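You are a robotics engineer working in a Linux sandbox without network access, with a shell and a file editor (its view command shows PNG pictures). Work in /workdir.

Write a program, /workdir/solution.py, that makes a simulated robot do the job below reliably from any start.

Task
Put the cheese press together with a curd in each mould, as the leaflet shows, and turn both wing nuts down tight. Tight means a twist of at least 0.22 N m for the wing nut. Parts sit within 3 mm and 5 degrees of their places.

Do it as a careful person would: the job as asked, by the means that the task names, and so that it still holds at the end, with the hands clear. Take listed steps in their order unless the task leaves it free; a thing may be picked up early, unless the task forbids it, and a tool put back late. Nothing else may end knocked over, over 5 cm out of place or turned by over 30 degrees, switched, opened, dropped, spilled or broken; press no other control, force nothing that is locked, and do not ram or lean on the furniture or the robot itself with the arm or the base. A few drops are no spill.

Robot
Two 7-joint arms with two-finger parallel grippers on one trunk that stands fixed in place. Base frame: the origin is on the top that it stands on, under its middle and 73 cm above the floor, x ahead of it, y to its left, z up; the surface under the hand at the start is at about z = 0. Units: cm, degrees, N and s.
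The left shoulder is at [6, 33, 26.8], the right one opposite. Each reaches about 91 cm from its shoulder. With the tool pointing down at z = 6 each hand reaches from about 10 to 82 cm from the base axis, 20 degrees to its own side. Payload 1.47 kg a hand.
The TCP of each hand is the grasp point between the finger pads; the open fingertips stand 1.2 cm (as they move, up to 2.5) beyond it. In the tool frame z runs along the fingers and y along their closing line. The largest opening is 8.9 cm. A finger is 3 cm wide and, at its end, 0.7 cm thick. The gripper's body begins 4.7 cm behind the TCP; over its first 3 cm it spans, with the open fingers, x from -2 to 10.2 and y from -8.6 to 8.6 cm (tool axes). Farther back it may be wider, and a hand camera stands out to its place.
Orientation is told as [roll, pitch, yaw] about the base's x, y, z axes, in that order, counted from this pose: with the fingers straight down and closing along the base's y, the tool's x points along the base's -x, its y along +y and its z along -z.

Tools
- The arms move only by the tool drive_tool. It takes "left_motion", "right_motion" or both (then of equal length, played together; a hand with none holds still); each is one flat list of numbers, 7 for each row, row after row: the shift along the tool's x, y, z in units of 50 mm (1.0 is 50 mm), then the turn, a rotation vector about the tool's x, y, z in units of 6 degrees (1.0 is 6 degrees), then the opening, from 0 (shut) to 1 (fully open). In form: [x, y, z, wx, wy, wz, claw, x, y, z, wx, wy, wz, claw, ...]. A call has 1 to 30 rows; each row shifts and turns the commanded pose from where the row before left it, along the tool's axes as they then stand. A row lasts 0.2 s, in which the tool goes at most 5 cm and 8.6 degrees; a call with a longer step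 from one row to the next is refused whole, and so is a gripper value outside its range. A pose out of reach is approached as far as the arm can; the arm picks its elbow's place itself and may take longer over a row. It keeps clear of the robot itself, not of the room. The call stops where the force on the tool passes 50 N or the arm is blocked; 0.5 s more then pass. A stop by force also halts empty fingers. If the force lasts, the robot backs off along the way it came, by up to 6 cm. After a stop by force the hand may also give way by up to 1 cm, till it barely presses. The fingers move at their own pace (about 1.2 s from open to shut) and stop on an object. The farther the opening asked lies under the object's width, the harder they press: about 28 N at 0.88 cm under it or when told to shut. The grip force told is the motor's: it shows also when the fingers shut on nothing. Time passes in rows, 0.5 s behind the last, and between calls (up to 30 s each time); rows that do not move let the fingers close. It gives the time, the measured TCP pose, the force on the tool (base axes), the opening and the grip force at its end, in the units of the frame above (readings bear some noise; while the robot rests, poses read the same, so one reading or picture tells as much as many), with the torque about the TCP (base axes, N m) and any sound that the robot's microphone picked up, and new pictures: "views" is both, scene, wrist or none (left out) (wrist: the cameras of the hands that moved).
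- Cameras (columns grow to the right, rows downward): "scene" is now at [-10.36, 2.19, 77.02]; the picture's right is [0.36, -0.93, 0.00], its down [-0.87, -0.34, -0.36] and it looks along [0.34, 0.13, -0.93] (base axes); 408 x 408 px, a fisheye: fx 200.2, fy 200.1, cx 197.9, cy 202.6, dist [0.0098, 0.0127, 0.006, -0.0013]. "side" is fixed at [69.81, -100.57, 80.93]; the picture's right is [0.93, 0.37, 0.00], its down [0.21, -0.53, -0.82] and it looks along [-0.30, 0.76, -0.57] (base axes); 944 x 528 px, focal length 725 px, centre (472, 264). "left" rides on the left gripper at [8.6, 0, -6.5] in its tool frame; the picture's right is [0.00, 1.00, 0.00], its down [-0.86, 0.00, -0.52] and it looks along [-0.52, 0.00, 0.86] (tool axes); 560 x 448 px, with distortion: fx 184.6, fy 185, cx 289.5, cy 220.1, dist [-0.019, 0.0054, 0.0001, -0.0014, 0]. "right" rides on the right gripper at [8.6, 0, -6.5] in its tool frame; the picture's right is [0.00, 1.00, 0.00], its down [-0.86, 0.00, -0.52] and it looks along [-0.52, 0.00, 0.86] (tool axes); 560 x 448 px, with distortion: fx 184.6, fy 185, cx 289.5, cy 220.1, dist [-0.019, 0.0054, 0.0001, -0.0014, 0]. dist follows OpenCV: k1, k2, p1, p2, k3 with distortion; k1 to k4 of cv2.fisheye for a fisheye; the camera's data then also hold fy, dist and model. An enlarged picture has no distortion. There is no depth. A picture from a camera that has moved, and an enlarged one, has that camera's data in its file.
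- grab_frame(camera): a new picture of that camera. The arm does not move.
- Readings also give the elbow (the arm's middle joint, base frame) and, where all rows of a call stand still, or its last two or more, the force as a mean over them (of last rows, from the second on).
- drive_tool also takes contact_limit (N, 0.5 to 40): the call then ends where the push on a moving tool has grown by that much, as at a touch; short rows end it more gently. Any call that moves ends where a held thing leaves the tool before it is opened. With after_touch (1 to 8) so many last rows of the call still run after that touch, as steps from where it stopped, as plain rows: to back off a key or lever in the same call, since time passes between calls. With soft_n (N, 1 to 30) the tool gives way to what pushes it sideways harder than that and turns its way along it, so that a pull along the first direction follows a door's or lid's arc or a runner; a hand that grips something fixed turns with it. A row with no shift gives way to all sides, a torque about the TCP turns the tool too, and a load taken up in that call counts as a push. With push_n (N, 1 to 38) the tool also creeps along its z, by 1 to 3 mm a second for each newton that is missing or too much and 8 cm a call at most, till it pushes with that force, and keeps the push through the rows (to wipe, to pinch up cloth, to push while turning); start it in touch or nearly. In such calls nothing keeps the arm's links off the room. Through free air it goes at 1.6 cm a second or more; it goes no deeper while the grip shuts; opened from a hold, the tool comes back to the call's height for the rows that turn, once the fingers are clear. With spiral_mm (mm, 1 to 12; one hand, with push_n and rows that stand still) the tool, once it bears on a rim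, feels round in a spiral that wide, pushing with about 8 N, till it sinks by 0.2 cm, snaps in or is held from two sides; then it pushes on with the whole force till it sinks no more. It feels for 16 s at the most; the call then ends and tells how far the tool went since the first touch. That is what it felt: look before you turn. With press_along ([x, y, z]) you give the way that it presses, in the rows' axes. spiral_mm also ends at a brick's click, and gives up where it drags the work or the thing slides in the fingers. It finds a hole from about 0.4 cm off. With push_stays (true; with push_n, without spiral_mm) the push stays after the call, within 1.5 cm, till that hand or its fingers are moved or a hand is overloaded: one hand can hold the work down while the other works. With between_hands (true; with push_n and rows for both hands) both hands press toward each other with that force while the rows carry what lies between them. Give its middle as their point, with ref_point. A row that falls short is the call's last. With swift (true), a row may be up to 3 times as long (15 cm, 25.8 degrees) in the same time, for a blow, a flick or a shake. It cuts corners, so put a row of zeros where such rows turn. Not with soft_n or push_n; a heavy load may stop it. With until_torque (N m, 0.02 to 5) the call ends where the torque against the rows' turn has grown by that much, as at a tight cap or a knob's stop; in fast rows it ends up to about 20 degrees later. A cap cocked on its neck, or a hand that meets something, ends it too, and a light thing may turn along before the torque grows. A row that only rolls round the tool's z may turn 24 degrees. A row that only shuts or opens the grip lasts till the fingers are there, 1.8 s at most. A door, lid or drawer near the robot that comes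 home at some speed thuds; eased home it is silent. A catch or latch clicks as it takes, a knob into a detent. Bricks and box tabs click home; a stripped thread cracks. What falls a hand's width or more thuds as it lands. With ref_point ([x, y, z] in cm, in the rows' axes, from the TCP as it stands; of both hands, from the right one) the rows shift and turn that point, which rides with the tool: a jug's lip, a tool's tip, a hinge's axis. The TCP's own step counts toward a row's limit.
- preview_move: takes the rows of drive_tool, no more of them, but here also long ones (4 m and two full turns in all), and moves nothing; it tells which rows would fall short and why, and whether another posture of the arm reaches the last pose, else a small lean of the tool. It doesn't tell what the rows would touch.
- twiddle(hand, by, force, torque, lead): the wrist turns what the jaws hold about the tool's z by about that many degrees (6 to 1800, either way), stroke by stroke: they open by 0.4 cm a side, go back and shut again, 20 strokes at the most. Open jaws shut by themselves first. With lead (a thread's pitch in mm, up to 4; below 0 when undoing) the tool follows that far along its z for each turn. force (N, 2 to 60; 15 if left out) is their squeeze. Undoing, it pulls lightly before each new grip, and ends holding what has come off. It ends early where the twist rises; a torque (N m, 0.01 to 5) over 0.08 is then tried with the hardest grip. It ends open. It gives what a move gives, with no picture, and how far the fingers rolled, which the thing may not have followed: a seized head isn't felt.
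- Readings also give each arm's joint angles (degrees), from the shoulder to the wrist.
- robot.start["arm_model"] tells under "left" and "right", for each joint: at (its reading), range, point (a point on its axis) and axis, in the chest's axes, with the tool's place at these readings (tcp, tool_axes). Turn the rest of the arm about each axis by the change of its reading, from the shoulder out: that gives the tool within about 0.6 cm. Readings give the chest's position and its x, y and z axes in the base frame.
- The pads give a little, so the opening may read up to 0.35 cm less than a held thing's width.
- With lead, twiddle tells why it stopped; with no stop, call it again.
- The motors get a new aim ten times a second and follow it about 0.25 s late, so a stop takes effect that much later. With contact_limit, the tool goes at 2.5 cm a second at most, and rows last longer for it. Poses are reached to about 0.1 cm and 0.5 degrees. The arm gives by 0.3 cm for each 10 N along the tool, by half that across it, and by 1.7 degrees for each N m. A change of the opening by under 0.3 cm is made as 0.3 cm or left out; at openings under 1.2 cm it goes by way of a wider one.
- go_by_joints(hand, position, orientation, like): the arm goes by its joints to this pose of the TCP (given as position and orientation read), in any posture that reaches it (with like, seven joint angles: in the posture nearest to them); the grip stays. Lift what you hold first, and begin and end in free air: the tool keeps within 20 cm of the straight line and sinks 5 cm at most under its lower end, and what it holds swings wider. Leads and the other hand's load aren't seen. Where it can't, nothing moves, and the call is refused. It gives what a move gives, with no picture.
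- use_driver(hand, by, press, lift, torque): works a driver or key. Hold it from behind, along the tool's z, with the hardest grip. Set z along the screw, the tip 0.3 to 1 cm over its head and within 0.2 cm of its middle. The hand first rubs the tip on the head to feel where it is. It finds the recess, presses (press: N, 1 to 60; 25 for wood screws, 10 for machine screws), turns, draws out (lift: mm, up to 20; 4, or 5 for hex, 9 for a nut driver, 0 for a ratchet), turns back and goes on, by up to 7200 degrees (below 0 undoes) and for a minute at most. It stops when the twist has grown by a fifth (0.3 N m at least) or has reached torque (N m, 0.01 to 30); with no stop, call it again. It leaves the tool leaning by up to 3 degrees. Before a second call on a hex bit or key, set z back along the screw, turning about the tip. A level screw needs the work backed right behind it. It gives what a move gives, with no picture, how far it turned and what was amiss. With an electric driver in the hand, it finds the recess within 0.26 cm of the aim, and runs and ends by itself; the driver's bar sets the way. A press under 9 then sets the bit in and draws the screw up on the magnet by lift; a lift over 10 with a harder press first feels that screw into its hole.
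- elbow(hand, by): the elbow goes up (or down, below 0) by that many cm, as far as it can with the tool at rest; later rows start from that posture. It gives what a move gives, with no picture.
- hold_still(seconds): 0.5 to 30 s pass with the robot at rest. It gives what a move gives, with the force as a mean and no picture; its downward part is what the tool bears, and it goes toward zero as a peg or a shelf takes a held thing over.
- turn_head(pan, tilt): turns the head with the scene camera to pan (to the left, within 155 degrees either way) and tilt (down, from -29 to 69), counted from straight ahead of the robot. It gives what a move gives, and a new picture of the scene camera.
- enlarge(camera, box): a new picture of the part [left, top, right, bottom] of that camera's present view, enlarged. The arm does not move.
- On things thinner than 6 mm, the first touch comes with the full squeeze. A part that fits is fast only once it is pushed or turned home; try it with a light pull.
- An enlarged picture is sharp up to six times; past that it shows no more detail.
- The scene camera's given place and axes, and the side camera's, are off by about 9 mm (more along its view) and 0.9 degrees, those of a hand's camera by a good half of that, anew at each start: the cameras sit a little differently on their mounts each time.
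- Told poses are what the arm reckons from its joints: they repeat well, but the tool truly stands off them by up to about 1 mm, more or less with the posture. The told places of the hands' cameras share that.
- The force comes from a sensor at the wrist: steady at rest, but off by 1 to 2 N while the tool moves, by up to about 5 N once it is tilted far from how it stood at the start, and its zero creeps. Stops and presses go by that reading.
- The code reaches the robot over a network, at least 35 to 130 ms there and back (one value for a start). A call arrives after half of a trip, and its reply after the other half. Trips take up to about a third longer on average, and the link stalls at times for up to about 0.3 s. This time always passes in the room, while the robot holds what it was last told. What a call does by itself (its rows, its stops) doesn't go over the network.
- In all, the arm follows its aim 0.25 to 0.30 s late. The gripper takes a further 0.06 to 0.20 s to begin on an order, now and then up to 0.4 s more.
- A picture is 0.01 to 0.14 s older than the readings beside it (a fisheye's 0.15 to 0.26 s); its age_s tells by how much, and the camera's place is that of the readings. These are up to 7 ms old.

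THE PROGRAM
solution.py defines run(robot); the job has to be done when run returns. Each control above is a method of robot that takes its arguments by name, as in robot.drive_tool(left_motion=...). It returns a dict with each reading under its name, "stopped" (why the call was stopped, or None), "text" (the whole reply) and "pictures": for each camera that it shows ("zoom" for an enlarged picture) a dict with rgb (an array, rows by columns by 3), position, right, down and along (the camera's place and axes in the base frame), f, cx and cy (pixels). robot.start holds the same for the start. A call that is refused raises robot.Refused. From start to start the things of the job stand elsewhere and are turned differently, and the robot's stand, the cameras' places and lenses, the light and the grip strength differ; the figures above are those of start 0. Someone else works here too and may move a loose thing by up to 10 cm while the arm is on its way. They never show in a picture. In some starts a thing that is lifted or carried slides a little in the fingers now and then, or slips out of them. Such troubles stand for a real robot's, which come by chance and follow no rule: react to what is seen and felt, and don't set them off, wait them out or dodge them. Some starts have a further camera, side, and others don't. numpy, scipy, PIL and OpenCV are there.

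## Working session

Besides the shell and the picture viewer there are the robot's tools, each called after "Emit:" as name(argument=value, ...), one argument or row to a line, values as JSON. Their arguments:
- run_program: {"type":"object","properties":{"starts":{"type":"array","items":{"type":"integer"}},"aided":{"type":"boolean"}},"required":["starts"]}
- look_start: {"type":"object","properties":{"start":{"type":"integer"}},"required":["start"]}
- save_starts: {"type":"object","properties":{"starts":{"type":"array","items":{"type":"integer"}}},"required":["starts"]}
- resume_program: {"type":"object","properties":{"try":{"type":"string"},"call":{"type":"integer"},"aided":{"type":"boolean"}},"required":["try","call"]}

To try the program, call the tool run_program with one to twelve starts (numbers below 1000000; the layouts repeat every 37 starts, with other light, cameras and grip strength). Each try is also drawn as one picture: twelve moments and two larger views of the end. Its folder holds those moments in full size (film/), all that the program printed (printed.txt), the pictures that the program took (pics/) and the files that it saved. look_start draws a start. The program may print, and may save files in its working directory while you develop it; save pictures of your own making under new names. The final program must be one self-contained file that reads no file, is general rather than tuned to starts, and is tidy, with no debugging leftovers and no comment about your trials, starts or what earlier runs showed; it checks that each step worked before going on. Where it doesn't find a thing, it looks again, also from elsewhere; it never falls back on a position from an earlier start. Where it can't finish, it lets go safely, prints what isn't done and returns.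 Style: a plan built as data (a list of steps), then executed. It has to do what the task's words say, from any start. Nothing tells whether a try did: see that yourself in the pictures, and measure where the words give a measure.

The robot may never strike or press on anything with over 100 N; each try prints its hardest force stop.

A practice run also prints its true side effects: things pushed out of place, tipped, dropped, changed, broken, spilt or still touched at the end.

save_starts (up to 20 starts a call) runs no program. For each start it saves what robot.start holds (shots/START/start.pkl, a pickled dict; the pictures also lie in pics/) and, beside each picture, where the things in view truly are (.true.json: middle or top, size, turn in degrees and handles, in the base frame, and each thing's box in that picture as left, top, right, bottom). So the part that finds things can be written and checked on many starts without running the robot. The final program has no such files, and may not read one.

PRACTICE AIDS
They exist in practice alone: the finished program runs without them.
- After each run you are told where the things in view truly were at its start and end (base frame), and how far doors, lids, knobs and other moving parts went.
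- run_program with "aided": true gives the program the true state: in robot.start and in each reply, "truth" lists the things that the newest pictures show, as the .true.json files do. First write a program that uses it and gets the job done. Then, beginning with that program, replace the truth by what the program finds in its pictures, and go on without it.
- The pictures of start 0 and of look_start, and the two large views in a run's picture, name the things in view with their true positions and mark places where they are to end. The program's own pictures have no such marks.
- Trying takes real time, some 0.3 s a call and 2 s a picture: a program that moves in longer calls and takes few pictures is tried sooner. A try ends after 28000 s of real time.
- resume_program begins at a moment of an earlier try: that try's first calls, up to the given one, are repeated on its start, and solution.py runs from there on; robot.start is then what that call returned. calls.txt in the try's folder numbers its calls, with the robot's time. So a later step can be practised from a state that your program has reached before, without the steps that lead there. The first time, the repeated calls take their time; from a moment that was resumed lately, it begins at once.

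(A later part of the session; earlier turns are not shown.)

```bash
cd /workdir && sed -n 1,300p src/g_work.py
```

```text
# ---------------------------------------------------------------- the work

@dataclass(frozen=True)
class Place:
    """Put a part on another one. x and z are its seat in that one's frame; it first meets something entry above."""
    name: str
    kind: Kind
    onto: str
    x: float
    z: float
    entry: float


@dataclass(frozen=True)
class Screw:
    """Turn a wing nut down until it takes a twist (N m)."""
    name: str
    nut: str
    twist: float


def levelled(frame, height):
    return pose((*frame[:2, 3], height), turn(Z * heading(frame[:3, 0])))


def sits(step, seat, frame):
    """Whether a part in this pose is down in its seat."""
    offset = np.abs(carry(inverse(seat), frame[:3, 3])[:2]).max()
    askew = 0 if step.kind.round or step.kind is NUT else abs(wrap(2 * heading(seat[:3, :3].T @ frame[:3, 0])) / 2)
    corners = step.kind.shape.corners
    height = (carry(frame, corners) - carry(seat, corners))[:, 2].max()
    return max(0.8 * offset, height) < min(0.55, 0.6 * step.entry) and max(lean(frame), askew) < 7


class Worker:
    def __init__(self, robot):
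        self.link = Link(robot)
        self.arms = [Arm(self.link, name) for name in ("left", "right")]
        self.bench = None
        self.built = {}
        self.held = None
        self.failed = []        # (arm, tool pose) of the grasps that the hand did not get to

    # ------------------------------------------------------------ getting about

    def travel(self, arm, end):
        """Goes up, across at the lowest height that clears everything, and down."""
        other = self.arms[arm is self.arms[0]]
        if arm.aim is not end and not np.allclose(end, arm.rest):
            self.park(other)
        _, points, room = hand_model(round(arm.claw, 1))
        obstacles = [Thing(IDLE_HAND, pose(other.aim[:3, 3])), *self.bench.besides()]
        if self.held:
            shape = self.held.thing.kind.shape
            load = carry(self.held.hold, np.r_[shape.corners, shape.points])
            points, room = np.r_[points, load], np.r_[room, np.full(len(load), 0.3)]
            obstacles.remove(self.held.thing)
        far = np.linalg.norm(end[:2, 3] - arm.aim[:2, 3]) > 12
        height = min(arm.aim[2, 3], end[2, 3])
        while height < 48:
            up, over = (raised(frame, max(0, height - frame[2, 3])) for frame in (arm.aim, end))
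            swept = np.array([carry(frame, points) for frame in [up, *arm.between(up, over, 3, 10)]])
            if (not far or swept[..., 2].min() > 9) and self.bench.gap(swept, room, obstacles) > 1.5:
                if arm.reaches(up, over, end):
                    arm.move(up, over, end)
                    return
                height += 6
            height += 2
        raise Trouble(f"the {arm.name} hand has no free way")

    def park(self, arm):
        if np.linalg.norm(arm.aim[:3, 3] - arm.rest[:3, 3]) > 3:
            arm.claw = FULL_OPENING
            try:
                self.travel(arm, arm.rest)
            except Trouble:
                arm.untangle()
            if abs(arm.read("joint angles")[2]) > 35:
                arm.untangle()

    def nearest_arm(self, place):
        return min(self.arms, key=lambda arm: np.linalg.norm(place - arm.shoulder))

    # ------------------------------------------------------------ looking

    def look_round(self, arm, target, twists, distance=42):
        """Pictures of a place from several sides."""
        views, arm.claw = [], FULL_OPENING
        for number, twist in enumerate(twists):
            bearing = heading(target - arm.shoulder) + 180 + twist * arm.side
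            for down in (52, 62, 72, 85)[2 * (number % 2):]:
                station = arm.viewpoint(target, bearing, down, distance)
                try:
                    if arm.may_reach(station):
                        self.travel(arm, station)
                        views.append(arm.picture(carry(station @ CAMERA, [(-0.76, -1, 1), (0.76, 0.18, 1)])))
                        break
                except Trouble:
                    continue
        return views

    def find_the_mat(self):
        for arm in self.arms:
            arm.move(raised(arm.aim, max(0, 34 - arm.aim[2, 3])))
        for arm in self.arms:
            arm.untangle()
        views = []
        for arm, x, y in [(arm, x, y) for x, y in ((35, 15), (25, 45), (45, 0)) for arm in self.arms]:
            station = arm.viewpoint(np.array([x, y * arm.side, 0]), 180, 85, 55, above=20)
            if arm.reaches(station):
                arm.move(station)
                views.append(arm.picture(carry(station @ CAMERA, [(-1.5, -1.2, 1), (1.5, 0.2, 1)])))
                mat = find_mat(views)
                if mat is not None and arm is self.arms[0]:
                    return mat
                arm.move(arm.rest)
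                if mat is not None:
                    return mat
        raise Trouble("the mat is not to be seen")

    def survey(self):
        """Looks over the whole table: each arm at its own end of the mat and at the middle."""
        views = []
        for arm in self.arms:
            middle = self.bench.mat.pose[:3, 3] + [-2, 0, 2]
            end = middle + self.bench.mat.pose[:3, 0] * 29 * arm.side
            views += self.look_round(arm, end, (-140, -70, 0, 70, 140)) + self.look_round(arm, middle, (140, 50, -50, -140))
        return views

    def get_bearings(self):
        """Finds the mat, the base and the parts, and learns how the cameras sit."""
        self.bench = bench = Bench(self.find_the_mat())
        bench.things = [Thing(Kind("unknown", Shape([slab(50, 25, 20)])), bench.mat.pose)]
        views = self.survey()
        bench.things = []
        own = {arm: [view for view in views if view.side == arm.side] for arm in self.arms}
        for arm in self.arms:
            arm.correction = calibrate(own[arm])
            for view in own[arm]:
                view.correct(arm.correction)
        self.update(views, bench.mat.pose[:3, 3], (22, 22), (BASE,))
        if not bench.things:
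            raise Trouble("the base is not to be seen")
        base = bench.things[0]
        # Seen from above, a camera's height on its mount stays in doubt. The base, flat on the mat, settles it.
        for arm in self.arms:
            seen = fit_edges(BASE.shape, base.pose, own[arm], play=(1, 1, 1, 0.05, 0.05, 2)).pose
            note("level", arm.name, seen[:3, 3], arm.correction[:3, 3])  # dev
            arm.correction = inverse(CAMERA) @ pose(Z * np.clip(seen[2, 3] - MAT_TOP, -0.6, 0.6)) @ CAMERA @ arm.correction
            for view in own[arm]:
                view.correct(arm.correction)
        base.pose = fit_edges(BASE.shape, pose((*base.pose[:2, 3], MAT_TOP), turn(Z * heading(base.pose[:3, 0]))), views,
                              play=(1, 1, 0.001, 0.001, 0.001, 2)).pose
        base.placed, self.built["base"] = True, base
        bench.mat.pose[:] = fit_edges(MAT.shape, bench.mat.pose, views, as_obstacles([base]),
                                      play=(2, 2, 0.001, 0.001, 0.001, 2), reach=2).pose
        self.update(views, bench.mat.pose[:3, 3] - 4 * X, (30, 57))

    def update(self, views, middle, half, kinds=PARTS, top=10):
        """Checks the things in a region against new pictures, and searches it for the missing ones."""
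        bench = self.bench
        if self.built and len(best_views(views, self.built["base"].middle)) > 1:
            base = self.built["base"]
            fit = examine(BASE, base.pose, views, bench.besides(base), play=(1, 1, 0.05, 0.01, 0.01, 5), reach=1.2)
            note("  base", differences(np.array([base.pose, fit.pose]))[0], fit.support, fit.count)  # dev
            if fit.support > 0.55 and fit.count > 150:
                self.follow_press(base, fit.pose)
        for thing in [thing for thing in bench.things if thing.kind is not BASE]:
            if (np.abs(thing.middle - middle)[:2] < half).all() and len(best_views(views, thing.middle)) > 1:
                fit = examine(thing.kind, thing.pose, views, bench.besides(thing), reach=0.4)
                note("  recheck", thing.kind.name, thing.placed, fit.support, fit.colour, fit.count)  # dev
                if fit.count > 40 and fit.trust < (0.25 if thing.placed else 0.5):
                    self.forget(thing)
                elif fit.trust > 0.5 and not thing.placed:
                    thing.pose = tidy(thing.kind, fit.pose, bench.mat)
        missing = {kind: kind.count - sum(thing.kind is kind for thing in bench.things) for kind in kinds}
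        missing = {kind: count for kind, count in missing.items() if count > 0}
        if missing and views:
            hull = Hull(views, [*(middle[:2] - half), 0.2], [*(middle[:2] + half), top],
                        {kind.colour for kind in missing}, bench.besides())
            for kind, count in missing.items():
                bench.things += detect(kind, count, hull, views, bench.mat, bench.besides())
        note("things", [(t.kind.name, t.middle.round(1).tolist(), round(lean(t.pose))) for t in bench.things if not t.placed])  # dev

    def forget(self, thing):
        self.bench.things = [other for other in self.bench.things if other is not thing]
        self.built = {name: other for name, other in self.built.items() if other is not thing}

    def search(self, place, kind):
        """Looks round a place for a thing that is not where it was, and failing that everywhere."""
        def complete():
            return sum(thing.kind is kind for thing in self.bench.things) == kind.count

        target = np.array([*place[:2], 3])
        self.update(self.look_round(self.nearest_arm(target), target, (-130, -45, 45, 130)), target, (24, 24), top=24)
        if not complete():
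            self.update(self.survey(), self.bench.mat.pose[:3, 3] - 4 * X, (38, 64), top=14)

    def close_look(self, arm, *things, margin=1.5):
        """A picture of some (shape, pose) pairs."""
        corners = np.vstack([carry(frame, shape.corners) for shape, frame in things])
        return arm.picture(np.vstack([corners + margin * axis for axis in (X, Y, -X, -Y)]))

    def refit(self, thing, view, play, reach=0.4):
        fit = examine(thing.kind, thing.pose, [view], self.bench.besides(thing), play=play, reach=reach)
        note("refit", thing.kind.name, differences(np.array([thing.pose, fit.pose]))[0], fit.support, fit.colour, fit.count)  # dev
        SHOW(view, thing.kind, fit.pose, "placed" if thing.placed else "loose")  # dev
        return fit

    def inspect(self, arm, thing):
        """Measures a loose thing from close by."""
        sway = 0.01 if lean(thing.pose) < 0.01 else 9
        view = self.close_look(arm, (thing.kind.shape, thing.pose))
        fit = self.refit(thing, view, (0.5, 0.5, 0.05, sway, sway, 5), 0.6)
        if fit.close_trust < 0.5:
            self.forget(thing)
            raise Lost(f"the {thing.kind.name} is no longer where it was", thing)
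        thing.pose = tidy(thing.kind, fit.pose, self.bench.mat)

    # ------------------------------------------------------------ taking and putting

    def choose(self, things, goal):
        """The best grasp for any of these things that an arm can carry through, or None."""
        streams = [grasps(self.bench, self.arms, thing, goal) for thing in things]
        untried = (grasp for grasp in heapq.merge(*streams, key=lambda grasp: grasp.cost)
                   if not any(arm is grasp.arm and alike(tool, grasp.tool, 1.5, 25) for arm, tool in self.failed))
        for grasp in itertools.islice(untried, 14):
            take, put = grasp.tool, goal.pose @ grasp.put @ inverse(grasp.hold)
            self.park(self.arms[grasp.arm is self.arms[0]])
            if grasp.arm.reaches(backed(take, STANDOFF), take, raised(take, 12), raised(put, goal.rise), put):
                note("grasp", grasp.arm.name, grasp.thing.kind.name, grasp.cost, grasp.arm.coordinates(take), grasp.arm.coordinates(put), grasp.hold[:3, 3], grasp.opening, grasp.drop)  # dev
                return grasp
        return None

    def take(self, grasp):
        arm, thing, width, planned = grasp.arm, grasp.thing, grasp.pinch.width, grasp.tool
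        arm.claw = FULL_OPENING
        self.failed.append((arm, planned))
        self.travel(arm, backed(planned, STANDOFF))
        self.failed.pop()
        self.inspect(arm, thing)
        tool = grasp.tool
        if not alike(tool, planned, 0.7, 30) or self.bench.hand_gap([raised(tool, 0.12)], grasp.opening, self.bench.besides(thing)) < -0.1:
            raise Trouble(f"the {thing.kind.name} has shifted")
        arm.claw = grasp.opening
        arm.move(backed(tool, STANDOFF - 2), backed(tool, 6), step=0.8)
        touched = arm.move(tool, step=0.5, contact_limit=7)
        if touched and np.linalg.norm(arm.aim[:3, 3] - tool[:3, 3]) > 0.35:
            self.failed.append((arm, tool))
            arm.move(backed(arm.aim, STANDOFF), step=2)
            raise Lost(f"the fingers met something beside the {thing.kind.name}", thing)
        if grasp.pinch.scoops:
            self.feel_for_surface(grasp)
        arm.grip(width - grasp.pinch.squeeze)
        note("gripped", touched, arm.read("opening"), arm.read("finger_force"), arm.read("force"), arm.read("moment"))  # dev
        if not self.holding(grasp):
            arm.grip(grasp.opening)
            arm.move(backed(arm.aim, STANDOFF), step=2)
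            raise Lost(f"the fingers missed the {thing.kind.name}", thing)
        rolled = inverse(unrolling(thing.pose, grasp.pinch.askew))
        self.held, grasp.hold, grasp.put = grasp, grasp.hold @ rolled, grasp.put @ rolled
        arm.move(raised(arm.aim, 1.5), step=0.6)
        arm.move(raised(arm.aim, 4), step=2)
        self.check_hold(self.close_look(arm, (thing.kind.shape, arm.pose @ grasp.hold)))

    def feel_for_surface(self, grasp):
        """Sets the open hand so that its fingertips, which reach out as they close, will end on the surface."""
        arm, tool = grasp.arm, grasp.tool
        reach = fingertip(grasp.pinch.width) - fingertip(grasp.opening)
        touched = arm.move(raised(tool, -reach - 0.5), step=0.1, contact_limit=2.5)
        note("surface", touched, (arm.pose - tool)[2, 3] + reach, arm.read("force"))  # dev
        arm.move(raised(arm.aim, reach) if touched else tool)
        grasp.hold = inverse(arm.aim) @ tool @ grasp.hold

    def holding(self, grasp):
        """Whether the fingers press on something of the right width."""
        opening, pinch = grasp.arm.read("opening"), grasp.pinch
        return max(0.12, pinch.width - 0.95) < opening < pinch.width + 0.5 and grasp.arm.read("finger_force") > 1

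    def check_hold(self, view):
        """Measures how the part sits between the fingers now.

        A part that is held off its middle sags, but levels again as it lands: so its sag is not counted.
        """
        grasp = self.held
        kind, tool = grasp.thing.kind, view.tool
        kind = replace(kind, shape=kind.squeezed or kind.shape)
        pinch = pose(carry(grasp.hold, grasp.pinch.middle))
        sag = 5 * np.sign(carry(grasp.hold, kind.shape.middle)[1] - pinch[1, 3]) * (abs(grasp.pinch.middle[1]) > 1)
        slips = [(0, 0), (0.4, 0), (0, 10), (0, -10), (0.9, 0), (0.4, 22), (0.4, -22), (0, 40), (0, -40)]
        best, to_beat = None, 0.45
        for (slide, angle), droop in itertools.product(slips, {0.6 * sag, 1.4 * sag}):
            guess = tool @ pose(Z * slide) @ pinch @ spin((droop, angle, 0)) @ inverse(pinch) @ grasp.hold
            fit = examine(kind, guess, [view], self.bench.besides(grasp.thing), axes=tool[:3, :3],
                          pivot=grasp.pinch.middle, play=(0.2, 0.1, 0.08, 0.7 + abs(sag), 3, 1), reach=0.4)
            note("hold", slide, droop, angle, differences(np.array([pinch, inverse(tool) @ fit.pose @ inverse(grasp.hold) @ pinch]))[0], fit.support, fit.colour, fit.count, grasp.arm.read("opening"), grasp.arm.read("finger_force"))  # dev
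            if fit.close_trust > to_beat:
                best, to_beat = fit.pose, fit.close_trust + 0.06
```

```bash
cd /workdir && sed -n 300,570p src/g_work.py; cat src/h_plan.py
```

```text
                best, to_beat = fit.pose, fit.close_trust + 0.06
            if to_beat > 0.7:
                break
        SHOW(view, kind, tool @ grasp.hold if best is None else best, "held")  # dev
        if best is None or not self.holding(grasp):
            raise Trouble(f"the {kind.name} is not as it should be between the fingers")
        slip = inverse(tool @ pinch) @ best @ inverse(grasp.hold) @ pinch
        grasp.thing.pose = best
        grasp.hold = pinch @ pose(slip[:3, 3], turn(turn_vector(slip[:3, :3]) * [not sag, 1, 1])) @ inverse(pinch) @ grasp.hold

    def let_go(self, arm):
        """Opens the fingers and rises clear of the part."""
        grasp, self.held = self.held, None
        arm.grip(grasp.pinch.width + 2 * RELEASE_SLACK)
        finger_under_it = abs(arm.aim[2, 1]) > 0.15
        arm.move(backed(arm.aim, 3) if finger_under_it else raised(arm.aim, 3), step=1)
        arm.move(raised(arm.aim, 6), step=3)

    def lower(self, arm, end, entry, firm):
        """Goes straight down to a pose, slowly where the part enters and where it lands. Returns what is left."""
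        height = arm.aim[2, 3] - end[2, 3]
        frames = [arm.aim]
        while height > -0.3 * firm + 1e-6:
            gentle = -0.5 < height - entry < 0.8 or height < 0.8
            height = max(height - (0.18 if gentle else 0.5), -0.3 * firm)
            frames.append(raised(end, height))
        touched = arm.follow(frames, contact_limit=6)
        left = arm.pose[2, 3] - end[2, 3]
        note("lower", touched, left, arm.read("force"), arm.read("moment"))  # dev
        return left

    def feel_in(self, arm):
        """Feels round in a spiral until the part sinks into its place."""
        self.link.call("drive_tool", **arm.rows([arm.aim] * 3, arm.claw), push_n=3, spiral_mm=4,
                       press_along=(-arm.aim[2, :3]).tolist())
        note("spiral", arm.pose[:3, 3] - arm.aim[:3, 3], self.link.reply["stopped"])  # dev
        arm.aim = arm.pose

    def seat(self, step):
        return self.built[step.onto].pose @ pose((step.x, 0, step.z))

    def measure_place(self, step, view, play):
        """Corrects the pose of what a part is to go onto, as this arm sees it from here."""
        parent = self.built[step.onto]
        fit = self.refit(parent, view, (play, play, 0.04, 0.01, 0.01, 0.3))
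        if fit.count > 40 and fit.support < 0.35:
            raise Lost(f"the place for {step.name} is not as it should be", parent)
        if fit.support > 0.55:
            self.follow_press(parent, fit.pose)

    def follow_press(self, part, seen):
        """Takes note that a part of the press is seen in a new pose. The press can slide on the mat, as a whole."""
        change = levelled(seen, part.pose[2, 3]) @ inverse(part.pose)
        for thing in self.built.values():
            thing.pose = change @ thing.pose

    def sight(self, step, grasp):
        """Measures a part's place with the hand still empty, for the part will hide it."""
        arm, seat = grasp.arm, self.seat(step)
        arm.claw = FULL_OPENING
        with contextlib.suppress(Trouble):
            self.travel(arm, raised(seat @ grasp.put @ inverse(grasp.hold), step.entry + (12 if step.x == 0 else 4)))
            self.measure_place(step, self.close_look(arm, (step.kind.shape, raised(seat, step.entry - 2)), margin=3), 0.3)

    def line_up(self, step):
        """Brings the held part over its place, measuring both in one picture. Returns the tool's pose there."""
        grasp = self.held
        arm, shape = grasp.arm, step.kind.shape

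        def tool():
            return self.seat(step) @ grasp.put @ inverse(grasp.hold)

        self.travel(arm, raised(tool(), step.entry + HOVER))
        for _ in range(3):
            mouth = raised(self.seat(step), step.entry - 2)
            view = self.close_look(arm, (shape, arm.pose @ grasp.hold), (shape, mouth), margin=2.5)
            self.check_hold(view)
            self.measure_place(step, view, 0.15)
            hover = raised(tool(), step.entry + HOVER)
            if alike(hover, view.tool, 0.3, 2):
                break
            arm.move(hover, step=0.5)
        arm.move(raised(tool(), step.entry + 1.2), step=0.8)
        return tool()

    def insert(self, step):
        """Lowers the held part into its place, and feels for the way in where it catches on the rim."""
        grasp = self.held
        arm, entry, firm = grasp.arm, step.entry - grasp.drop, grasp.drop == 0
        enough = 0.9 if entry < 0.8 else 0.5 if firm else 1.0
        for _ in range(3):
            end = raised(self.line_up(step), grasp.drop)
            for attempt in range(4):
                left = self.lower(arm, pose((*arm.aim[:2, 3], end[2, 3]), arm.aim[:3, :3]), entry, firm)
                if left < enough:
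                    return
                if left > entry - 0.6 or attempt == 2:
                    if step.kind.squeezed or attempt == 3:
                        break
                    self.feel_in(arm)
            arm.move(raised(arm.aim, max(0, entry + 2 - left)), step=1.5)
        raise Trouble(f"{step.name} does not go into its place")

    def can_stand(self, thing, frame, spot):
        """Whether the nearest hand could stand a thing up on a spot, if it lay in this pose."""
        arm, present, thing.pose = self.nearest_arm(spot[:3, 3]), thing.pose, frame
        found = any(grasps(self.bench, [arm], thing, standing(thing.kind, spot)))
        thing.pose = present
        return found

    def waypoints(self, spots):
        """(thing, goal) pairs that would lay a thing on a free spot so that it can be stood up, or else
        set a nut there so that it rolls flat."""
        for (thing, spot), aside in itertools.product(spots, (45, -45, 0, 90, -90)):
            laid = on_its_side(thing.kind, spot, heading(self.nearest_arm(spot[:3, 3]).shoulder - spot[:3, 3]) + aside)
            if thing.kind.shape.reach < 6 and self.can_stand(thing, laid, spot):
                yield thing, Goal(laid, drop=0.6)
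        for roll, (thing, spot), bearing in itertools.product((35, -35, 55, -55), spots, (180, 90, -90, 0)):
            if thing.kind is NUT and abs(thing.pose[2, 0]) > 0.4:
                yield thing, Goal(on_its_side(NUT, spot, bearing, roll), drop=0.3)

    def shift(self, thing, goal):
        """Moves a thing to a goal on the mat, if a hand can."""
        grasp = self.choose([thing], goal)
        if grasp:
            self.take(grasp)
            self.put_down(goal.pose @ grasp.put, grasp.drop)
            if abs(goal.pose[2, 0]) > 0.4:
                self.forget(thing)
                self.search(thing.middle, thing.kind)
        return grasp is not None

    def rearrange(self, things, seat):
        """Makes one of these things easier to take, for no hand can bring any to its seat as it is."""
        spots = [(thing, spot) for thing in things
                 for spot in self.bench.free_spots(thing, (seat[:3, 3] + 3 * thing.middle) / 4)]
        if not (any(self.shift(thing, standing(thing.kind, spot)) for thing, spot in spots)
                or any(self.shift(thing, goal) for thing, goal in self.waypoints(spots))):
            self.failed.clear()
            raise Trouble(f"no hand can take a {things[0].kind.name}")

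    def put_down(self, spot, drop):
        grasp = self.held
        arm, thing = grasp.arm, grasp.thing
        self.travel(arm, raised(spot @ inverse(grasp.hold), 4))
        with contextlib.suppress(Trouble):
            self.check_hold(self.close_look(arm, (thing.kind.shape, arm.pose @ grasp.hold)))
        end = raised(spot @ inverse(grasp.hold), drop)
        arm.move(raised(end, 3), step=1)
        self.lower(arm, end, 0, drop == 0)
        thing.pose = spot if lean(spot) > 45 else levelled(spot, MAT_TOP)
        self.let_go(arm)

    def confirm(self, step, arm, thing):
        """Looks whether a part sits in its place, and if so counts the step as done."""
        seat = thing.pose
        view = self.close_look(arm, (step.kind.shape, seat))
        seated = self.refit(thing, view, (0.2, 0.2, 0.03, 0.1, 0.1, 2))
        free = self.refit(thing, view, (0.4, 0.4, 0.4, 4, 4, 3), 0.6)
        if max(seated.close_trust, free.close_trust) < 0.5:
            self.forget(thing)
            raise Lost(f"{step.name} is not to be seen in its place", thing)
        thing.pose = free.pose if free.support > seated.support + 0.08 else seated.pose
        if not sits(step, seat, thing.pose):
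            raise Trouble(f"{step.name} does not sit in its place")
        thing.pose = levelled(thing.pose, seat[2, 3])
        thing.placed, self.built[step.name] = True, thing

    def place(self, step):
        seat = self.seat(step)
        for _ in range(5):
            things = self.bench.loose(step.kind)
            if not things:
                raise Lost(f"no {step.kind.name} is to be seen", Thing(step.kind, seat))
            grasp = self.choose(things, Goal(seat, step.entry + HOVER, step.kind.drop, 3 if step.kind is NUT else 62))
            if grasp:
                break
            self.rearrange(things, seat)
        else:
            raise Trouble(f"no grasp brings a {step.kind.name} to its place")
        if step.onto == "base":
            self.sight(step, grasp)
        self.take(grasp)
        self.insert(step)
        grasp.thing.pose = self.seat(step) @ grasp.put
        self.let_go(grasp.arm)
        self.confirm(step, grasp.arm, grasp.thing)

    # ------------------------------------------------------------ turning the nuts

    def watch(self, arm, nut):
        """How a nut stands on its rod, as seen from where the hand is."""
        fit = self.refit(nut, self.close_look(arm, (NUT.shape, nut.pose)), (0.3, 0.3, 0.2, 0.01, 0.01, 10))
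        if fit.close_trust < 0.5:
            raise Lost("a wing nut is not to be seen on its rod", nut)
        return levelled(fit.pose, fit.pose[2, 3])

    def wing_grip(self, arm, nut):
        """The tool pose for a nut's wing tips that leaves the wrist the most room for a stroke."""
        return min((nut.pose @ spin(Z * angle) @ holds(NUT)[0][2] for angle in (0, 180)),
                   key=lambda tool: abs(wrap(arm.coordinates(tool)[5] - 30)))

    def stroke(self, arm, nut, limit, step):
        """Turns a nut by its wing tips, for up to about half a turn. Returns the twist that it took at the end."""
        span = WING_TIPS.width
        arm.roll(arm.coordinates(arm.aim)[5] - arm.coordinates(self.wing_grip(arm, nut))[5])
        before = self.watch(arm, nut)
        nut.pose = pose((*(nut.pose[:2, 3] + before[:2, 3]) / 2, before[2, 3]), before[:3, :3])
        arm.move(self.wing_grip(arm, nut), step=1)
        arm.grip(span - 1)
        if abs(arm.read("opening") - span) > 0.4:
            raise Trouble("the fingers missed the tips of a wing nut")
        start, unloaded = arm.pose, arm.read("moment")[2]
        arm.move(raised(arm.aim, -0.1))
        stopped = arm.roll(arm.coordinates(arm.aim)[5] + 90, step, until_torque=limit)
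        self.link.call("hold_still", seconds=0.6)
        twist = arm.read("moment")[2] - unloaded
        note("stroke", stopped, twist, arm.coordinates(start)[5], arm.coordinates(arm.pose)[5], arm.read("force"), arm.read("moment"), arm.read("opening"))  # dev
        nut.pose = pose(nut.pose[:3, 3], arm.pose[:3, :3] @ start[:3, :3].T @ nut.pose[:3, :3])
        arm.grip(span + 1.2)
        nut.pose = self.watch(arm, nut)
        note("nut", before[:3, 3], nut.pose[:3, 3], wrap(heading(before[:3, 0]) - heading(nut.pose[:3, 0])))  # dev
        return twist

    # ------------------------------------------------------------ recovering

    def unload(self):
        """Sets what is in the hand down on a free spot."""
        grasp = self.held
        arm, thing = grasp.arm, grasp.thing
        for spot in self.bench.free_spots(thing, arm.aim[:3, 3]):
            ways = ways_to_put(self.bench, [arm], thing, grasp.pinch, inverse(grasp.hold), Goal(spot, drop=0.9))[arm]
            for _, put, drop in sorted(ways, key=lambda way: way[0])[:2]:
                with contextlib.suppress(Trouble):
                    return self.put_down(spot @ put, drop)
                if not (self.held and self.holding(grasp)):
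                    return
        arm.move(raised(arm.aim, -arm.aim[2, 3]), step=0.5, contact_limit=6)
        thing.pose = arm.pose @ grasp.hold
        self.let_go(arm)

    def recover(self, trouble):
        """Empties the hand, and looks again where things may have changed."""
        self.link.call("hold_still", seconds=1.0)
        grasp = self.held
        if grasp and self.holding(grasp):
            self.unload()
        if self.held:
            grasp.thing.pose, self.held = grasp.arm.pose @ grasp.hold, None
            self.forget(grasp.thing)
            trouble = Lost(f"the {grasp.thing.kind.name} has fallen", grasp.thing)
            grasp.arm.move(raised(grasp.arm.aim, 6), step=2)
        if isinstance(trouble, Lost):
            self.search(trouble.place, trouble.kind)

    def adopt(self, steps):
        """Counts a step as done if a part that fell has come to rest in its place."""
        for step in steps:
            if step.name not in self.built and step.onto in self.built:
                seat = self.seat(step)
                for thing in self.bench.loose(step.kind):
                    if step.name not in self.built and sits(step, seat, thing.pose):
                        thing.pose = levelled(thing.pose, seat[2, 3])
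                        thing.placed, self.built[step.name] = True, thing


# ---------------------------------------------------------------- the plan

STEMS_TOP = RECESS_FLOOR + 2 * FLOOR + 4.2 + 7.2
NUT_SEAT = STEMS_TOP + 1.8 + 0.5


def on_rods(name, kind, x, z):
    return Place(name, kind, "base", x, z, ROD_TOP - z)


PLAN = [Place("the pan", PAN, "base", 0, RECESS_FLOOR, BASE_TOP - RECESS_FLOOR),
        Place("the mould holder", HOLDER, "the pan", 0, FLOOR, 2 - FLOOR),
        *(Place(f"mould {n}", MOULD, "the mould holder", x, 0, 1.0) for n, x in enumerate(MOULDS, 1)),
        *(Place(f"curd {n}", CURD, f"mould {n}", 0, FLOOR, 6.5 - FLOOR) for n in (1, 2, 3)),
        *(Place(f"plunger {n}", PLUNGER, f"mould {n}", 0, FLOOR + 4.2, 2.3 - FLOOR) for n in (1, 2, 3)),
        *(on_rods(f"spacer {n}", SPACER, x, BASE_TOP) for n, x in enumerate(RODS, 1)),
        on_rods("the guide bar", GUIDE_BAR, 0, BASE_TOP + 8),
        on_rods("the press bar", PRESS_BAR, 0, STEMS_TOP),
        *(on_rods(f"washer {n}", WASHER, x, STEMS_TOP + 1.8) for n, x in enumerate(RODS, 1)),
        *(on_rods(f"wing nut {n}", NUT, x, ROD_TOP - PLAIN_TIP) for n, x in enumerate(RODS, 1))]
```

```bash
cd /workdir && cat src/c_fit.py src/d_find.py
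```

```text
# ---------------------------------------------------------------- pictures

class View:
    """An undistorted picture, its camera, and the things known to stand in the way."""

    def __init__(self, picture, correction, side):
        left, _, right = np.linalg.svd(np.array([picture[k] for k in ("right", "down", "along")]).T)
        self.told = pose(picture["position"], left @ right)
        self.rgb, self.side = picture["rgb"], side
        self.focal, self.centre = picture["f"], np.array([picture["cx"], picture["cy"]]) - 0.5
        self.tone = cv2.GaussianBlur(np.sqrt(self.rgb.astype(np.float32) + 8), (0, 0), 0.7)
        self.tool, self.hand, self.shares = self.told @ inverse(CAMERA), [], None
        self.correct(correction)

    def correct(self, correction):
        self.frame = self.told @ correction
        self.eye = self.frame[:3, 3]

    def project(self, points):
        local = (points - self.eye) @ self.frame[:3, :3]
        depth = np.maximum(local[..., 2], 1e-3)
        return local[..., :2] / depth[..., None] * self.focal + self.centre, depth

    def inside(self, pixels, margin=2):
        return ((pixels >= margin) & (pixels <= np.array(self.rgb.shape[1::-1]) - 1 - margin)).all(-1)

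    def open_to(self, points, obstacles):
        """Which points are in the picture and hidden by none of the (shape, pose, growth) obstacles."""
        free = self.inside(self.project(points)[0])
        for shape, frame, grow in [*self.hand, *obstacles]:
            to_middle = carry(frame, shape.middle) - self.eye
            rays = unit(points - self.eye)
            near = free & (np.linalg.norm(np.cross(rays, to_middle), axis=1) < shape.reach + 0.5)
            if near.any():
                back = inverse(frame)
                free[near] = ~shape.hides(carry(back, points[near]), carry(back, self.eye), grow)
        return free

    def edges_across(self, pixels, normals, reach):
        """The three strongest edges within reach pixels of each point: offsets and strengths."""
        step = max(0.7, reach / 14)
        offsets = np.arange(-np.ceil(reach / step) - 2, np.ceil(reach / step) + 3) * step
        line = pixels[:, None] + offsets[:, None] * normals[:, None]
        along = (normals[:, ::-1] * [1, -1])[:, None] * max(1.2, step)
        profile = sum(cv2.remap(self.tone, (line + k * along).astype(np.float32), None, cv2.INTER_LINEAR,
                                borderMode=cv2.BORDER_REPLICATE) for k in (-1, 0, 1)) / 3
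        slope = np.linalg.norm(profile[:, 2:] - profile[:, :-2], axis=2)
        before, peak, after = slope[:, :-2], slope[:, 1:-1], slope[:, 2:]
        strength = np.where((peak > before) & (peak >= after), peak, 0)
        place = offsets[2:-2] + step * (after - before) / np.maximum(2 * (2 * peak - before - after), 1e-6)
        best = np.argsort(-strength, axis=1)[:, :3]
        return np.take_along_axis(place, best, 1), np.take_along_axis(strength, best, 1)


def match_edges(shape, frame, views, obstacles, reach):
    """For each visible edge point: it, the direction across its edge, the size of a pixel there, its say
    (less where edges crowd in the picture), and the distances to the picture's edges nearby with their strengths."""
    found = []
    for view in views:
        points = carry(frame, shape.outline(carry(inverse(frame), view.eye)))
        seen = view.open_to(points, [(shape, frame, -0.03), *obstacles])
        if seen.sum() < 4:
            continue
        points, tangents = points[seen], shape.tangents[seen] @ frame[:3, :3].T
        pixels, depth = view.project(points)
        normals = unit(view.project(points + 0.01 * tangents)[0] - pixels)[:, ::-1] * [1, -1]
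        size = depth / view.focal
        across = np.c_[normals, -((pixels - view.centre) * normals).sum(1) / view.focal] @ view.frame[:3, :3].T
        offsets, strengths = view.edges_across(pixels, normals, max(2.5, reach / np.median(size)))
        apart = cdist(pixels, pixels, "sqeuclidean") * (size[:, None] / (0.4 * shape.step)) ** 2
        say = 1.1 / np.exp(-0.5 * np.minimum(apart, 30, dtype=np.float32)).sum(1)
        found.append((points, across, size, say, offsets * size[:, None], strengths))
    return [np.concatenate(column) for column in zip(*found)]


@dataclass
class Fit:
    pose: np.ndarray
    support: float          # the share of the visible edges that were found
    count: int              # the number of visible edge points
    colour: float = 1.0     # the share of the visible surface that has the right colour

    @property
    def trust(self):
        return self.support * self.colour * min(1, self.count / 30)

    @property
    def close_trust(self):
        """The same from close by, where the hand's shadow dulls the colours."""
        return self.support * self.colour ** 0.4 * min(1, self.count / 20)


def fit_edges(shape, frame, views, obstacles=(), play=(2, 2, 2, 20, 20, 20), axes=np.eye(3), pivot=None, reach=0.6):
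    """Moves a shape until its edges lie on those of the pictures.

    play is how far it is expected to shift (cm) and turn (degrees) along and about axes through its point pivot.
    """
    start, basis, pivot = frame, np.kron(np.eye(2), axes), shape.middle if pivot is None else pivot
    stiffness = basis @ np.diag(1 / np.r_[play[:3], np.radians(play[3:])] ** 2) @ basis.T
    support, count = 0.0, 0
    for width in [w for w in (2, 1.2, 0.8, 0.6, 0.4, 0.3) if w <= reach] + [0.2, 0.12]:
        matches = match_edges(shape, frame, views, obstacles, width)
        if not matches:
            return Fit(start, 0.0, 0)
        points, across, size, say, offsets, strengths = matches
        middle = carry(frame, pivot)
        slopes = np.c_[across, np.cross(points - middle, across)]
        gone = np.r_[middle - carry(start, pivot), np.radians(turn_vector(frame[:3, :3] @ start[:3, :3].T))]
        trust = strengths ** 2 / (strengths ** 2 + 0.35 ** 2)
        step = np.zeros(6)
        for spread in np.linspace(0.6, 0.3, 6) * width:
            misses = offsets - (slopes @ step)[:, None]
            weights = trust * np.sqrt(strengths) * np.exp(-0.5 * (misses / np.hypot(spread, 0.5 * size)[:, None]) ** 2)
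            weights = weights * (say / (weights.sum(1) + 0.3) / (0.06 ** 2 + (1.5 * size) ** 2))[:, None]
            step = np.linalg.solve(slopes.T * weights.sum(1) @ slopes + stiffness,
                                   slopes.T @ (weights * offsets).sum(1) - stiffness @ gone)
        frame = pose(middle + step[:3], turn(np.degrees(step[3:]))) @ pose(-middle) @ frame
        close = np.abs(offsets - (slopes @ step)[:, None]) < np.hypot(0.05, 0.8 * size)[:, None]
        support, count = np.average((trust * close).max(1), weights=say), round(say.sum())
    return Fit(frame, support, count)


def calibrate(views):
    """How a hand's camera truly sits on its mount, from the features that its pictures share."""
    sift, matcher = cv2.SIFT_create(900, contrastThreshold=0.008, enable_precise_upscale=True), cv2.BFMatcher()
    features = []
    for view in views:
        keys, descriptors = sift.detectAndCompute(cv2.cvtColor(view.rgb, cv2.COLOR_RGB2GRAY), None)
        rays = np.c_[(np.array([key.pt for key in keys]) - view.centre) / view.focal, np.ones(len(keys))]
        above_hand = rays[:, 1] < 0.16
        features.append((unit(rays[above_hand]), descriptors[above_hand]))
    pairs = [(i, j, features[i][0][best.queryIdx], features[j][0][best.trainIdx])
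             for i, j in itertools.combinations(range(len(views)), 2)
             for best, second in matcher.knnMatch(features[i][1], features[j][1], k=2)
             if best.distance < 0.75 * second.distance]
    if len(pairs) < 40:
        return np.eye(4)
    first, second, first_rays, second_rays = map(np.array, zip(*pairs))
    told = np.array([view.told for view in views])

    def misses(values, kept, spread):
        frames = told @ pose(values[:3], turn(values[3:]))
        baseline = frames[second, :3, 3] - frames[first, :3, 3]
        ray_a = np.einsum("nij,nj->ni", frames[first, :3, :3], first_rays)
        ray_b = np.einsum("nij,nj->ni", frames[second, :3, :3], second_rays)
        plane_a, plane_b = np.cross(baseline, ray_a), np.cross(baseline, ray_b)
        pixels = (plane_a * ray_b).sum(1) / np.sqrt((plane_a ** 2 + plane_b ** 2).sum(1)) * views[0].focal
        return np.r_[pixels[kept] / spread, values / 0.6]

    values, everything = np.zeros(6), np.ones(len(pairs), bool)
    for limit in (10, 4, 2, 1.2):
        kept = np.abs(misses(values, everything, 1)[:-6]) < limit
        values = least_squares(misses, values, args=(kept, limit / 4), loss="cauchy").x
    return pose(values[:3], turn(values[3:]))


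# ---------------------------------------------------------------- finding things

# Colours as seen beside the mat's green: log red/green, log blue/green and log brightness, with their spreads.
COLOURS = {"green": ((0, 0, 0), (0.08, 0.06, 0.4)),
           "table": ((0.57, -0.15, 0.28), (0.05, 0.07, 0.25)),
           "brown": ((0.63, -0.15, 0.08), (0.05, 0.07, 0.25)),
           "dark": ((0.58, -0.06, -0.3), (0.08, 0.07, 0.3)),
           "pale": ((0.47, -0.13, 0.55), (0.05, 0.06, 0.35)),
           "cream": ((0.36, 0.04, 0.75), (0.05, 0.05, 0.35)),
           "grey": ((0.33, 0.14, 0.6), (0.05, 0.05, 0.5)),
           "blue": ((0.1, 0.35, 0), (0.14, 0.11, 0.6)),
           "red": ((1.15, 0.03, -0.4), (0.27, 0.15, 0.5)),
           "brass": ((0.58, -0.7, 0.1), (0.13, 0.27, 0.7))}


@dataclass(eq=False)
class Thing:
    kind: Kind
    pose: np.ndarray
    placed: bool = False

    @property
    def middle(self):
        return carry(self.pose, self.kind.shape.middle)

    def distance(self, points):
        return self.kind.shape.distance(carry(inverse(self.pose), points))


def as_obstacles(things):
    return [(thing.kind.shape, thing.pose, 0.08) for thing in things]


def is_green(rgb):
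    red, green, blue = np.moveaxis(rgb.astype(np.float32), -1, 0)
    return (green > 1.18 * red + 2) & (green > 1.02 * blue)


def colour_shares(view):
    """For each colour, how surely each pixel has it; and under "edge", how surely an edge runs there."""
    if view.shares is None:
        rgb = cv2.GaussianBlur(view.rgb, (0, 0), 0.8).astype(np.float32)
        green = is_green(rgb)
        mat = np.median(rgb[green], axis=0) if green.mean() > 0.01 else rgb.mean() * np.array([0.5, 0.72, 0.6])
        logs = np.log((rgb + 4) / (mat + 4))
        features = np.stack([logs[..., 0] - logs[..., 1], logs[..., 2] - logs[..., 1], logs[..., 1]], -1)
        odds = {name: (1 + (((features - np.float32(mean)) / np.float32(spread)) ** 2).sum(-1) / 4) ** -3.5
                for name, (mean, spread) in COLOURS.items()}
        best = np.max(list(odds.values()), axis=0) + 1e-3
        view.shares = {name: (odds[name] / best).astype(np.float16) for name in odds}
        slope = sum(cv2.Sobel(view.tone, cv2.CV_32F, *way) ** 2 for way in ((1, 0), (0, 1))).sum(-1)
        view.shares["edge"] = cv2.GaussianBlur(slope / (slope + 25), (0, 0), 1.0).astype(np.float16)
    return view.shares


def find_mat(views):
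    """The pose of the mat, roughly, or None if the pictures do not show all of it."""
    grid = np.stack(np.meshgrid(np.arange(0, 85, 0.5), np.arange(-100, 100, 0.5), MAT_TOP, indexing="ij"), -1)[:, :, 0]
    green = np.any([is_green(cv2.remap(cv2.GaussianBlur(view.rgb, (0, 0), 1), np.float32(view.project(grid)[0]),
                                       None, cv2.INTER_LINEAR)) for view in views], axis=0)
    green = ndimage.binary_opening(green)
    labels, count = ndimage.label(ndimage.binary_dilation(green, iterations=8))
    if count == 0:
        return None
    green &= labels == 1 + np.argmax(ndimage.sum(green, labels, range(1, count + 1)))
    middle, sides, angle = cv2.minAreaRect(np.float32(grid[green][:, :2]))
    if np.abs(np.sort(sides)[::-1] / 2 - MAT_HALF).max() > 3:
        return None
    return pose((*middle, 0), turn(Z * ((angle + 90 * (sides[1] > sides[0])) % 180)))


def floor_under(mat, points):
    return MAT_TOP * (np.abs(carry(inverse(mat.pose), points)[..., :2]) < MAT_HALF).all(-1)


class Hull:
    """A box of space that tells, for each colour, how well all pictures agree on that colour at each place."""

    CELL = 0.4

    def __init__(self, views, low, high, colours, things=()):
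        self.low = np.asarray(low, float)
        axes = [np.arange(a, b, self.CELL, dtype=np.float32) for a, b in zip(low, high)]
        self.places = np.stack(np.meshgrid(*axes, indexing="ij"), -1)
        flat = self.places.reshape(len(axes[0]), -1, 3)
        colours = {*colours, "edge"}
        sums = {colour: np.zeros(flat.shape[:2], np.float32) for colour in colours}
        counts = np.full(flat.shape[:2], 0.7, np.float32)
        for view in views:
            pixels = np.float32(view.project(flat)[0])
            clear = np.ones(view.rgb.shape[:2], np.float32)
            for shape, frame, _ in [*view.hand, *as_obstacles(things)]:
                for solid in shape.solids:
                    outline = np.clip(view.project(carry(frame, solid.corners))[0], -3000, 3000)
                    cv2.fillConvexPoly(clear, cv2.convexHull(np.int32(outline)), 0.15 * (frame is not view.tool))
            counts += cv2.remap(clear, pixels, None, cv2.INTER_NEAREST)
            for colour in colours:
                evidence = clear * np.log1p(8 * np.float32(colour_shares(view)[colour])) / np.log(9)
                sums[colour] += cv2.remap(np.float32(evidence), pixels, None, cv2.INTER_LINEAR)
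        self.volumes = {colour: np.pad((sums[colour] / counts).reshape(self.places.shape[:3])[1:-1, 1:-1, :-1] ** 2,
                                       ((1, 1), (1, 1), (0, 1))) for colour in colours}
        for thing in things:
            self.carve(thing)

    def cells(self, points):
        return tuple(np.clip(np.rint((points[..., k] - self.low[k]) / self.CELL).astype(int), 0, size - 1)
                     for k, size in enumerate(self.places.shape[:3]))

    def carve(self, thing, colours=None):
        """Forgets what a thing accounts for."""
        corners = carry(thing.pose, thing.kind.shape.corners)
        low, high = self.cells(corners.min(0) - 0.6), self.cells(corners.max(0) + 0.6)
        region = tuple(slice(a, b + 1) for a, b in zip(low, high))
        taken = thing.distance(self.places[region]) < 0.5
        for colour in self.volumes.keys() - {"edge"} if colours is None else colours:
            self.volumes[colour][region][taken] = 0

    def guesses(self, kind, mat, random):
        """Poses in which a part would fill its colour well: bred from many ways for it to stand or lie."""
        volume, shape = self.volumes[kind.colour], kind.shape
        inner, outer, rim = (points - shape.middle for points in shape.probes)
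        edges = self.volumes["edge"] * ndimage.maximum_filter(volume, 3)
        radii = np.sqrt((inner ** 2).sum(1).mean() - (inner ** 2).mean(0)) + 0.3

        def spread(points, places, axes):
            return places[:, None] + points @ axes.transpose(0, 2, 1)

        def settle(places, axes, share):
            low = spread(rim, places, axes)
            height = (low[..., 2] - floor_under(mat, low)).min(1)
            return places - np.outer(height * ((random.random(len(places)) < share) | (height < 0)), Z)

        def merit(places, axes):
            return (volume[self.cells(spread(inner, places, axes))].mean(1)
                    - 0.8 * volume[self.cells(spread(outer, places, axes))].mean(1)
                    + 2 * edges[self.cells(spread(rim, places, axes))].mean(1))

        count = 5000
        weights = np.maximum(volume - ndimage.uniform_filter(volume, (25, 25, 1)), 0) ** 3 * ndimage.maximum_filter(edges, 5)
        weights = weights.ravel().astype(float) + 1e-15
        seeds = self.places.reshape(-1, 3)[random.choice(len(weights), count, p=weights / weights.sum())]
        axes = (turn(np.outer(random.uniform(0, 360, count), Z))
                @ turn(np.outer(random.choice([0, 0, 0, 0, 20, -20, 90, 90, 110, 180], count), X)))
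        places = settle(seeds - np.einsum("nij,nj->ni", axes, random.choice(inner, count)), axes, 0.7)
        merits = merit(places, axes)
        for step in (1.5, 1.2, 1.0, 0.8, 0.6, 0.5, 0.4, 0.3, 0.25, 0.2):
            order = np.argsort(-merits)
            niches = np.c_[np.floor(places[order] / 4), np.rint(axes[order, :, 2])]
            best = order[np.sort(np.unique(niches, axis=0, return_index=True)[1])[:round(10 + 40 * step)]]
            parents = np.repeat(best, 30)
            sway = random.normal(0, step, (len(parents), 3)) * (random.random((len(parents), 3)) < 0.4)
            new_axes = axes[parents] @ turn(np.degrees(sway / radii))
            new_places = settle(places[parents] + random.normal(0, step, (len(parents), 3)) * [0.7, 0.7, 0.4], new_axes, 0.5)
            places, axes = np.r_[places[best], new_places], np.r_[axes[best], new_axes]
            merits = np.r_[merits[best], merit(new_places, new_axes)]
        chosen = []
        for k in np.argsort(-merits)[:400]:
            if merits[k] > max(0.06, 0.6 * merits.max()) and all(
                    np.linalg.norm(places[k] - places[j]) > 2 or abs(axes[k, :, 2] @ axes[j, :, 2] - 1) > 0.15 for j in chosen):
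                chosen.append(k)
        return [(pose(places[k], axes[k]) @ pose(-shape.middle), merits[k]) for k in chosen[:6]]


def colour_match(kind, frame, views, obstacles):
    """The share of a part's visible surface that has its colour, if it stands so."""
    points, shares = carry(frame, kind.shape.probes[0]), [[0.5]]
    for view in views:
        columns, rows = np.rint(view.project(points[view.open_to(points, obstacles)])[0]).astype(int).T
        shares.append(np.sqrt(np.float32(colour_shares(view)[kind.colour][rows, columns])))
    return float(np.concatenate(shares).mean())


def tidy(kind, frame, mat):
    """A measured pose made exact: right way up if the part has no top, upright and resting if it nearly is."""
    middle = pose(kind.shape.middle)
    if kind.flips and lean(frame) > 90:
        frame = frame @ middle @ spin(X * 180) @ inverse(middle)
    if lean(frame) < 4 and abs(frame[2, 0]) * kind.shape.reach < 0.25:
        frame = pose(carry(frame, kind.shape.middle), turn(swing(frame[:3, 2], Z)) @ frame[:3, :3]) @ inverse(middle)
    rim = carry(frame, np.r_[kind.shape.corners, kind.shape.probes[2]])
    height = (rim[:, 2] - floor_under(mat, rim)).min()
    return pose(-Z * height * (abs(height) < 0.35)) @ frame


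def best_views(views, point):
    """The nearest pictures of a point, all by one hand: the two arms differ by a millimetre or two."""
    showing = sorted((view for view in views if view.inside(view.project(point)[0], 10)),
                     key=lambda view: np.linalg.norm(view.eye - point))
    by_hand = [[view for view in showing if view.side == side][:6] for side in (-1, 1)]
    return max(by_hand, key=lambda group: sum(1 / np.linalg.norm(view.eye - point) ** 2 for view in group))


def examine(kind, guess, views, others, **options):
    """Fits a part to the pictures near a guess, and checks its colour."""
    views = best_views(views, carry(guess, kind.shape.middle)) if len(views) > 1 else views
    obstacles = as_obstacles(others)
    fit = fit_edges(kind.shape, guess, views, obstacles, **options)
    return replace(fit, colour=colour_match(kind, fit.pose, views, obstacles))


def detect(kind, count, hull, views, mat, known):
    """Up to count more things of a kind, besides the known ones."""
    random, found = np.random.default_rng(len(known)), []
    for _ in range(count + 3):
        guesses = hull.guesses(kind, mat, random)
        rated = [examine(kind, guess, views, known + found, reach=0.8) for guess, _ in guesses]
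        DEBUG(kind, rated, guesses)  # dev
        before = len(found)
        for fit in sorted(rated, key=lambda fit: (0.3 - fit.trust) * fit.count):
            thing = Thing(kind, tidy(kind, fit.pose, mat))
            body = carry(thing.pose, kind.shape.probes[0])
            if (len(found) < count and fit.trust > 0.52
                    and all(np.mean(other.distance(body) < 0) < 0.1 for other in known + found)):
                found.append(thing)
                hull.carve(thing)
        if len(found) == count or not guesses:
            break
        if len(found) == before:
            hull.carve(Thing(kind, guesses[0][0]), [kind.colour])
    return found
```

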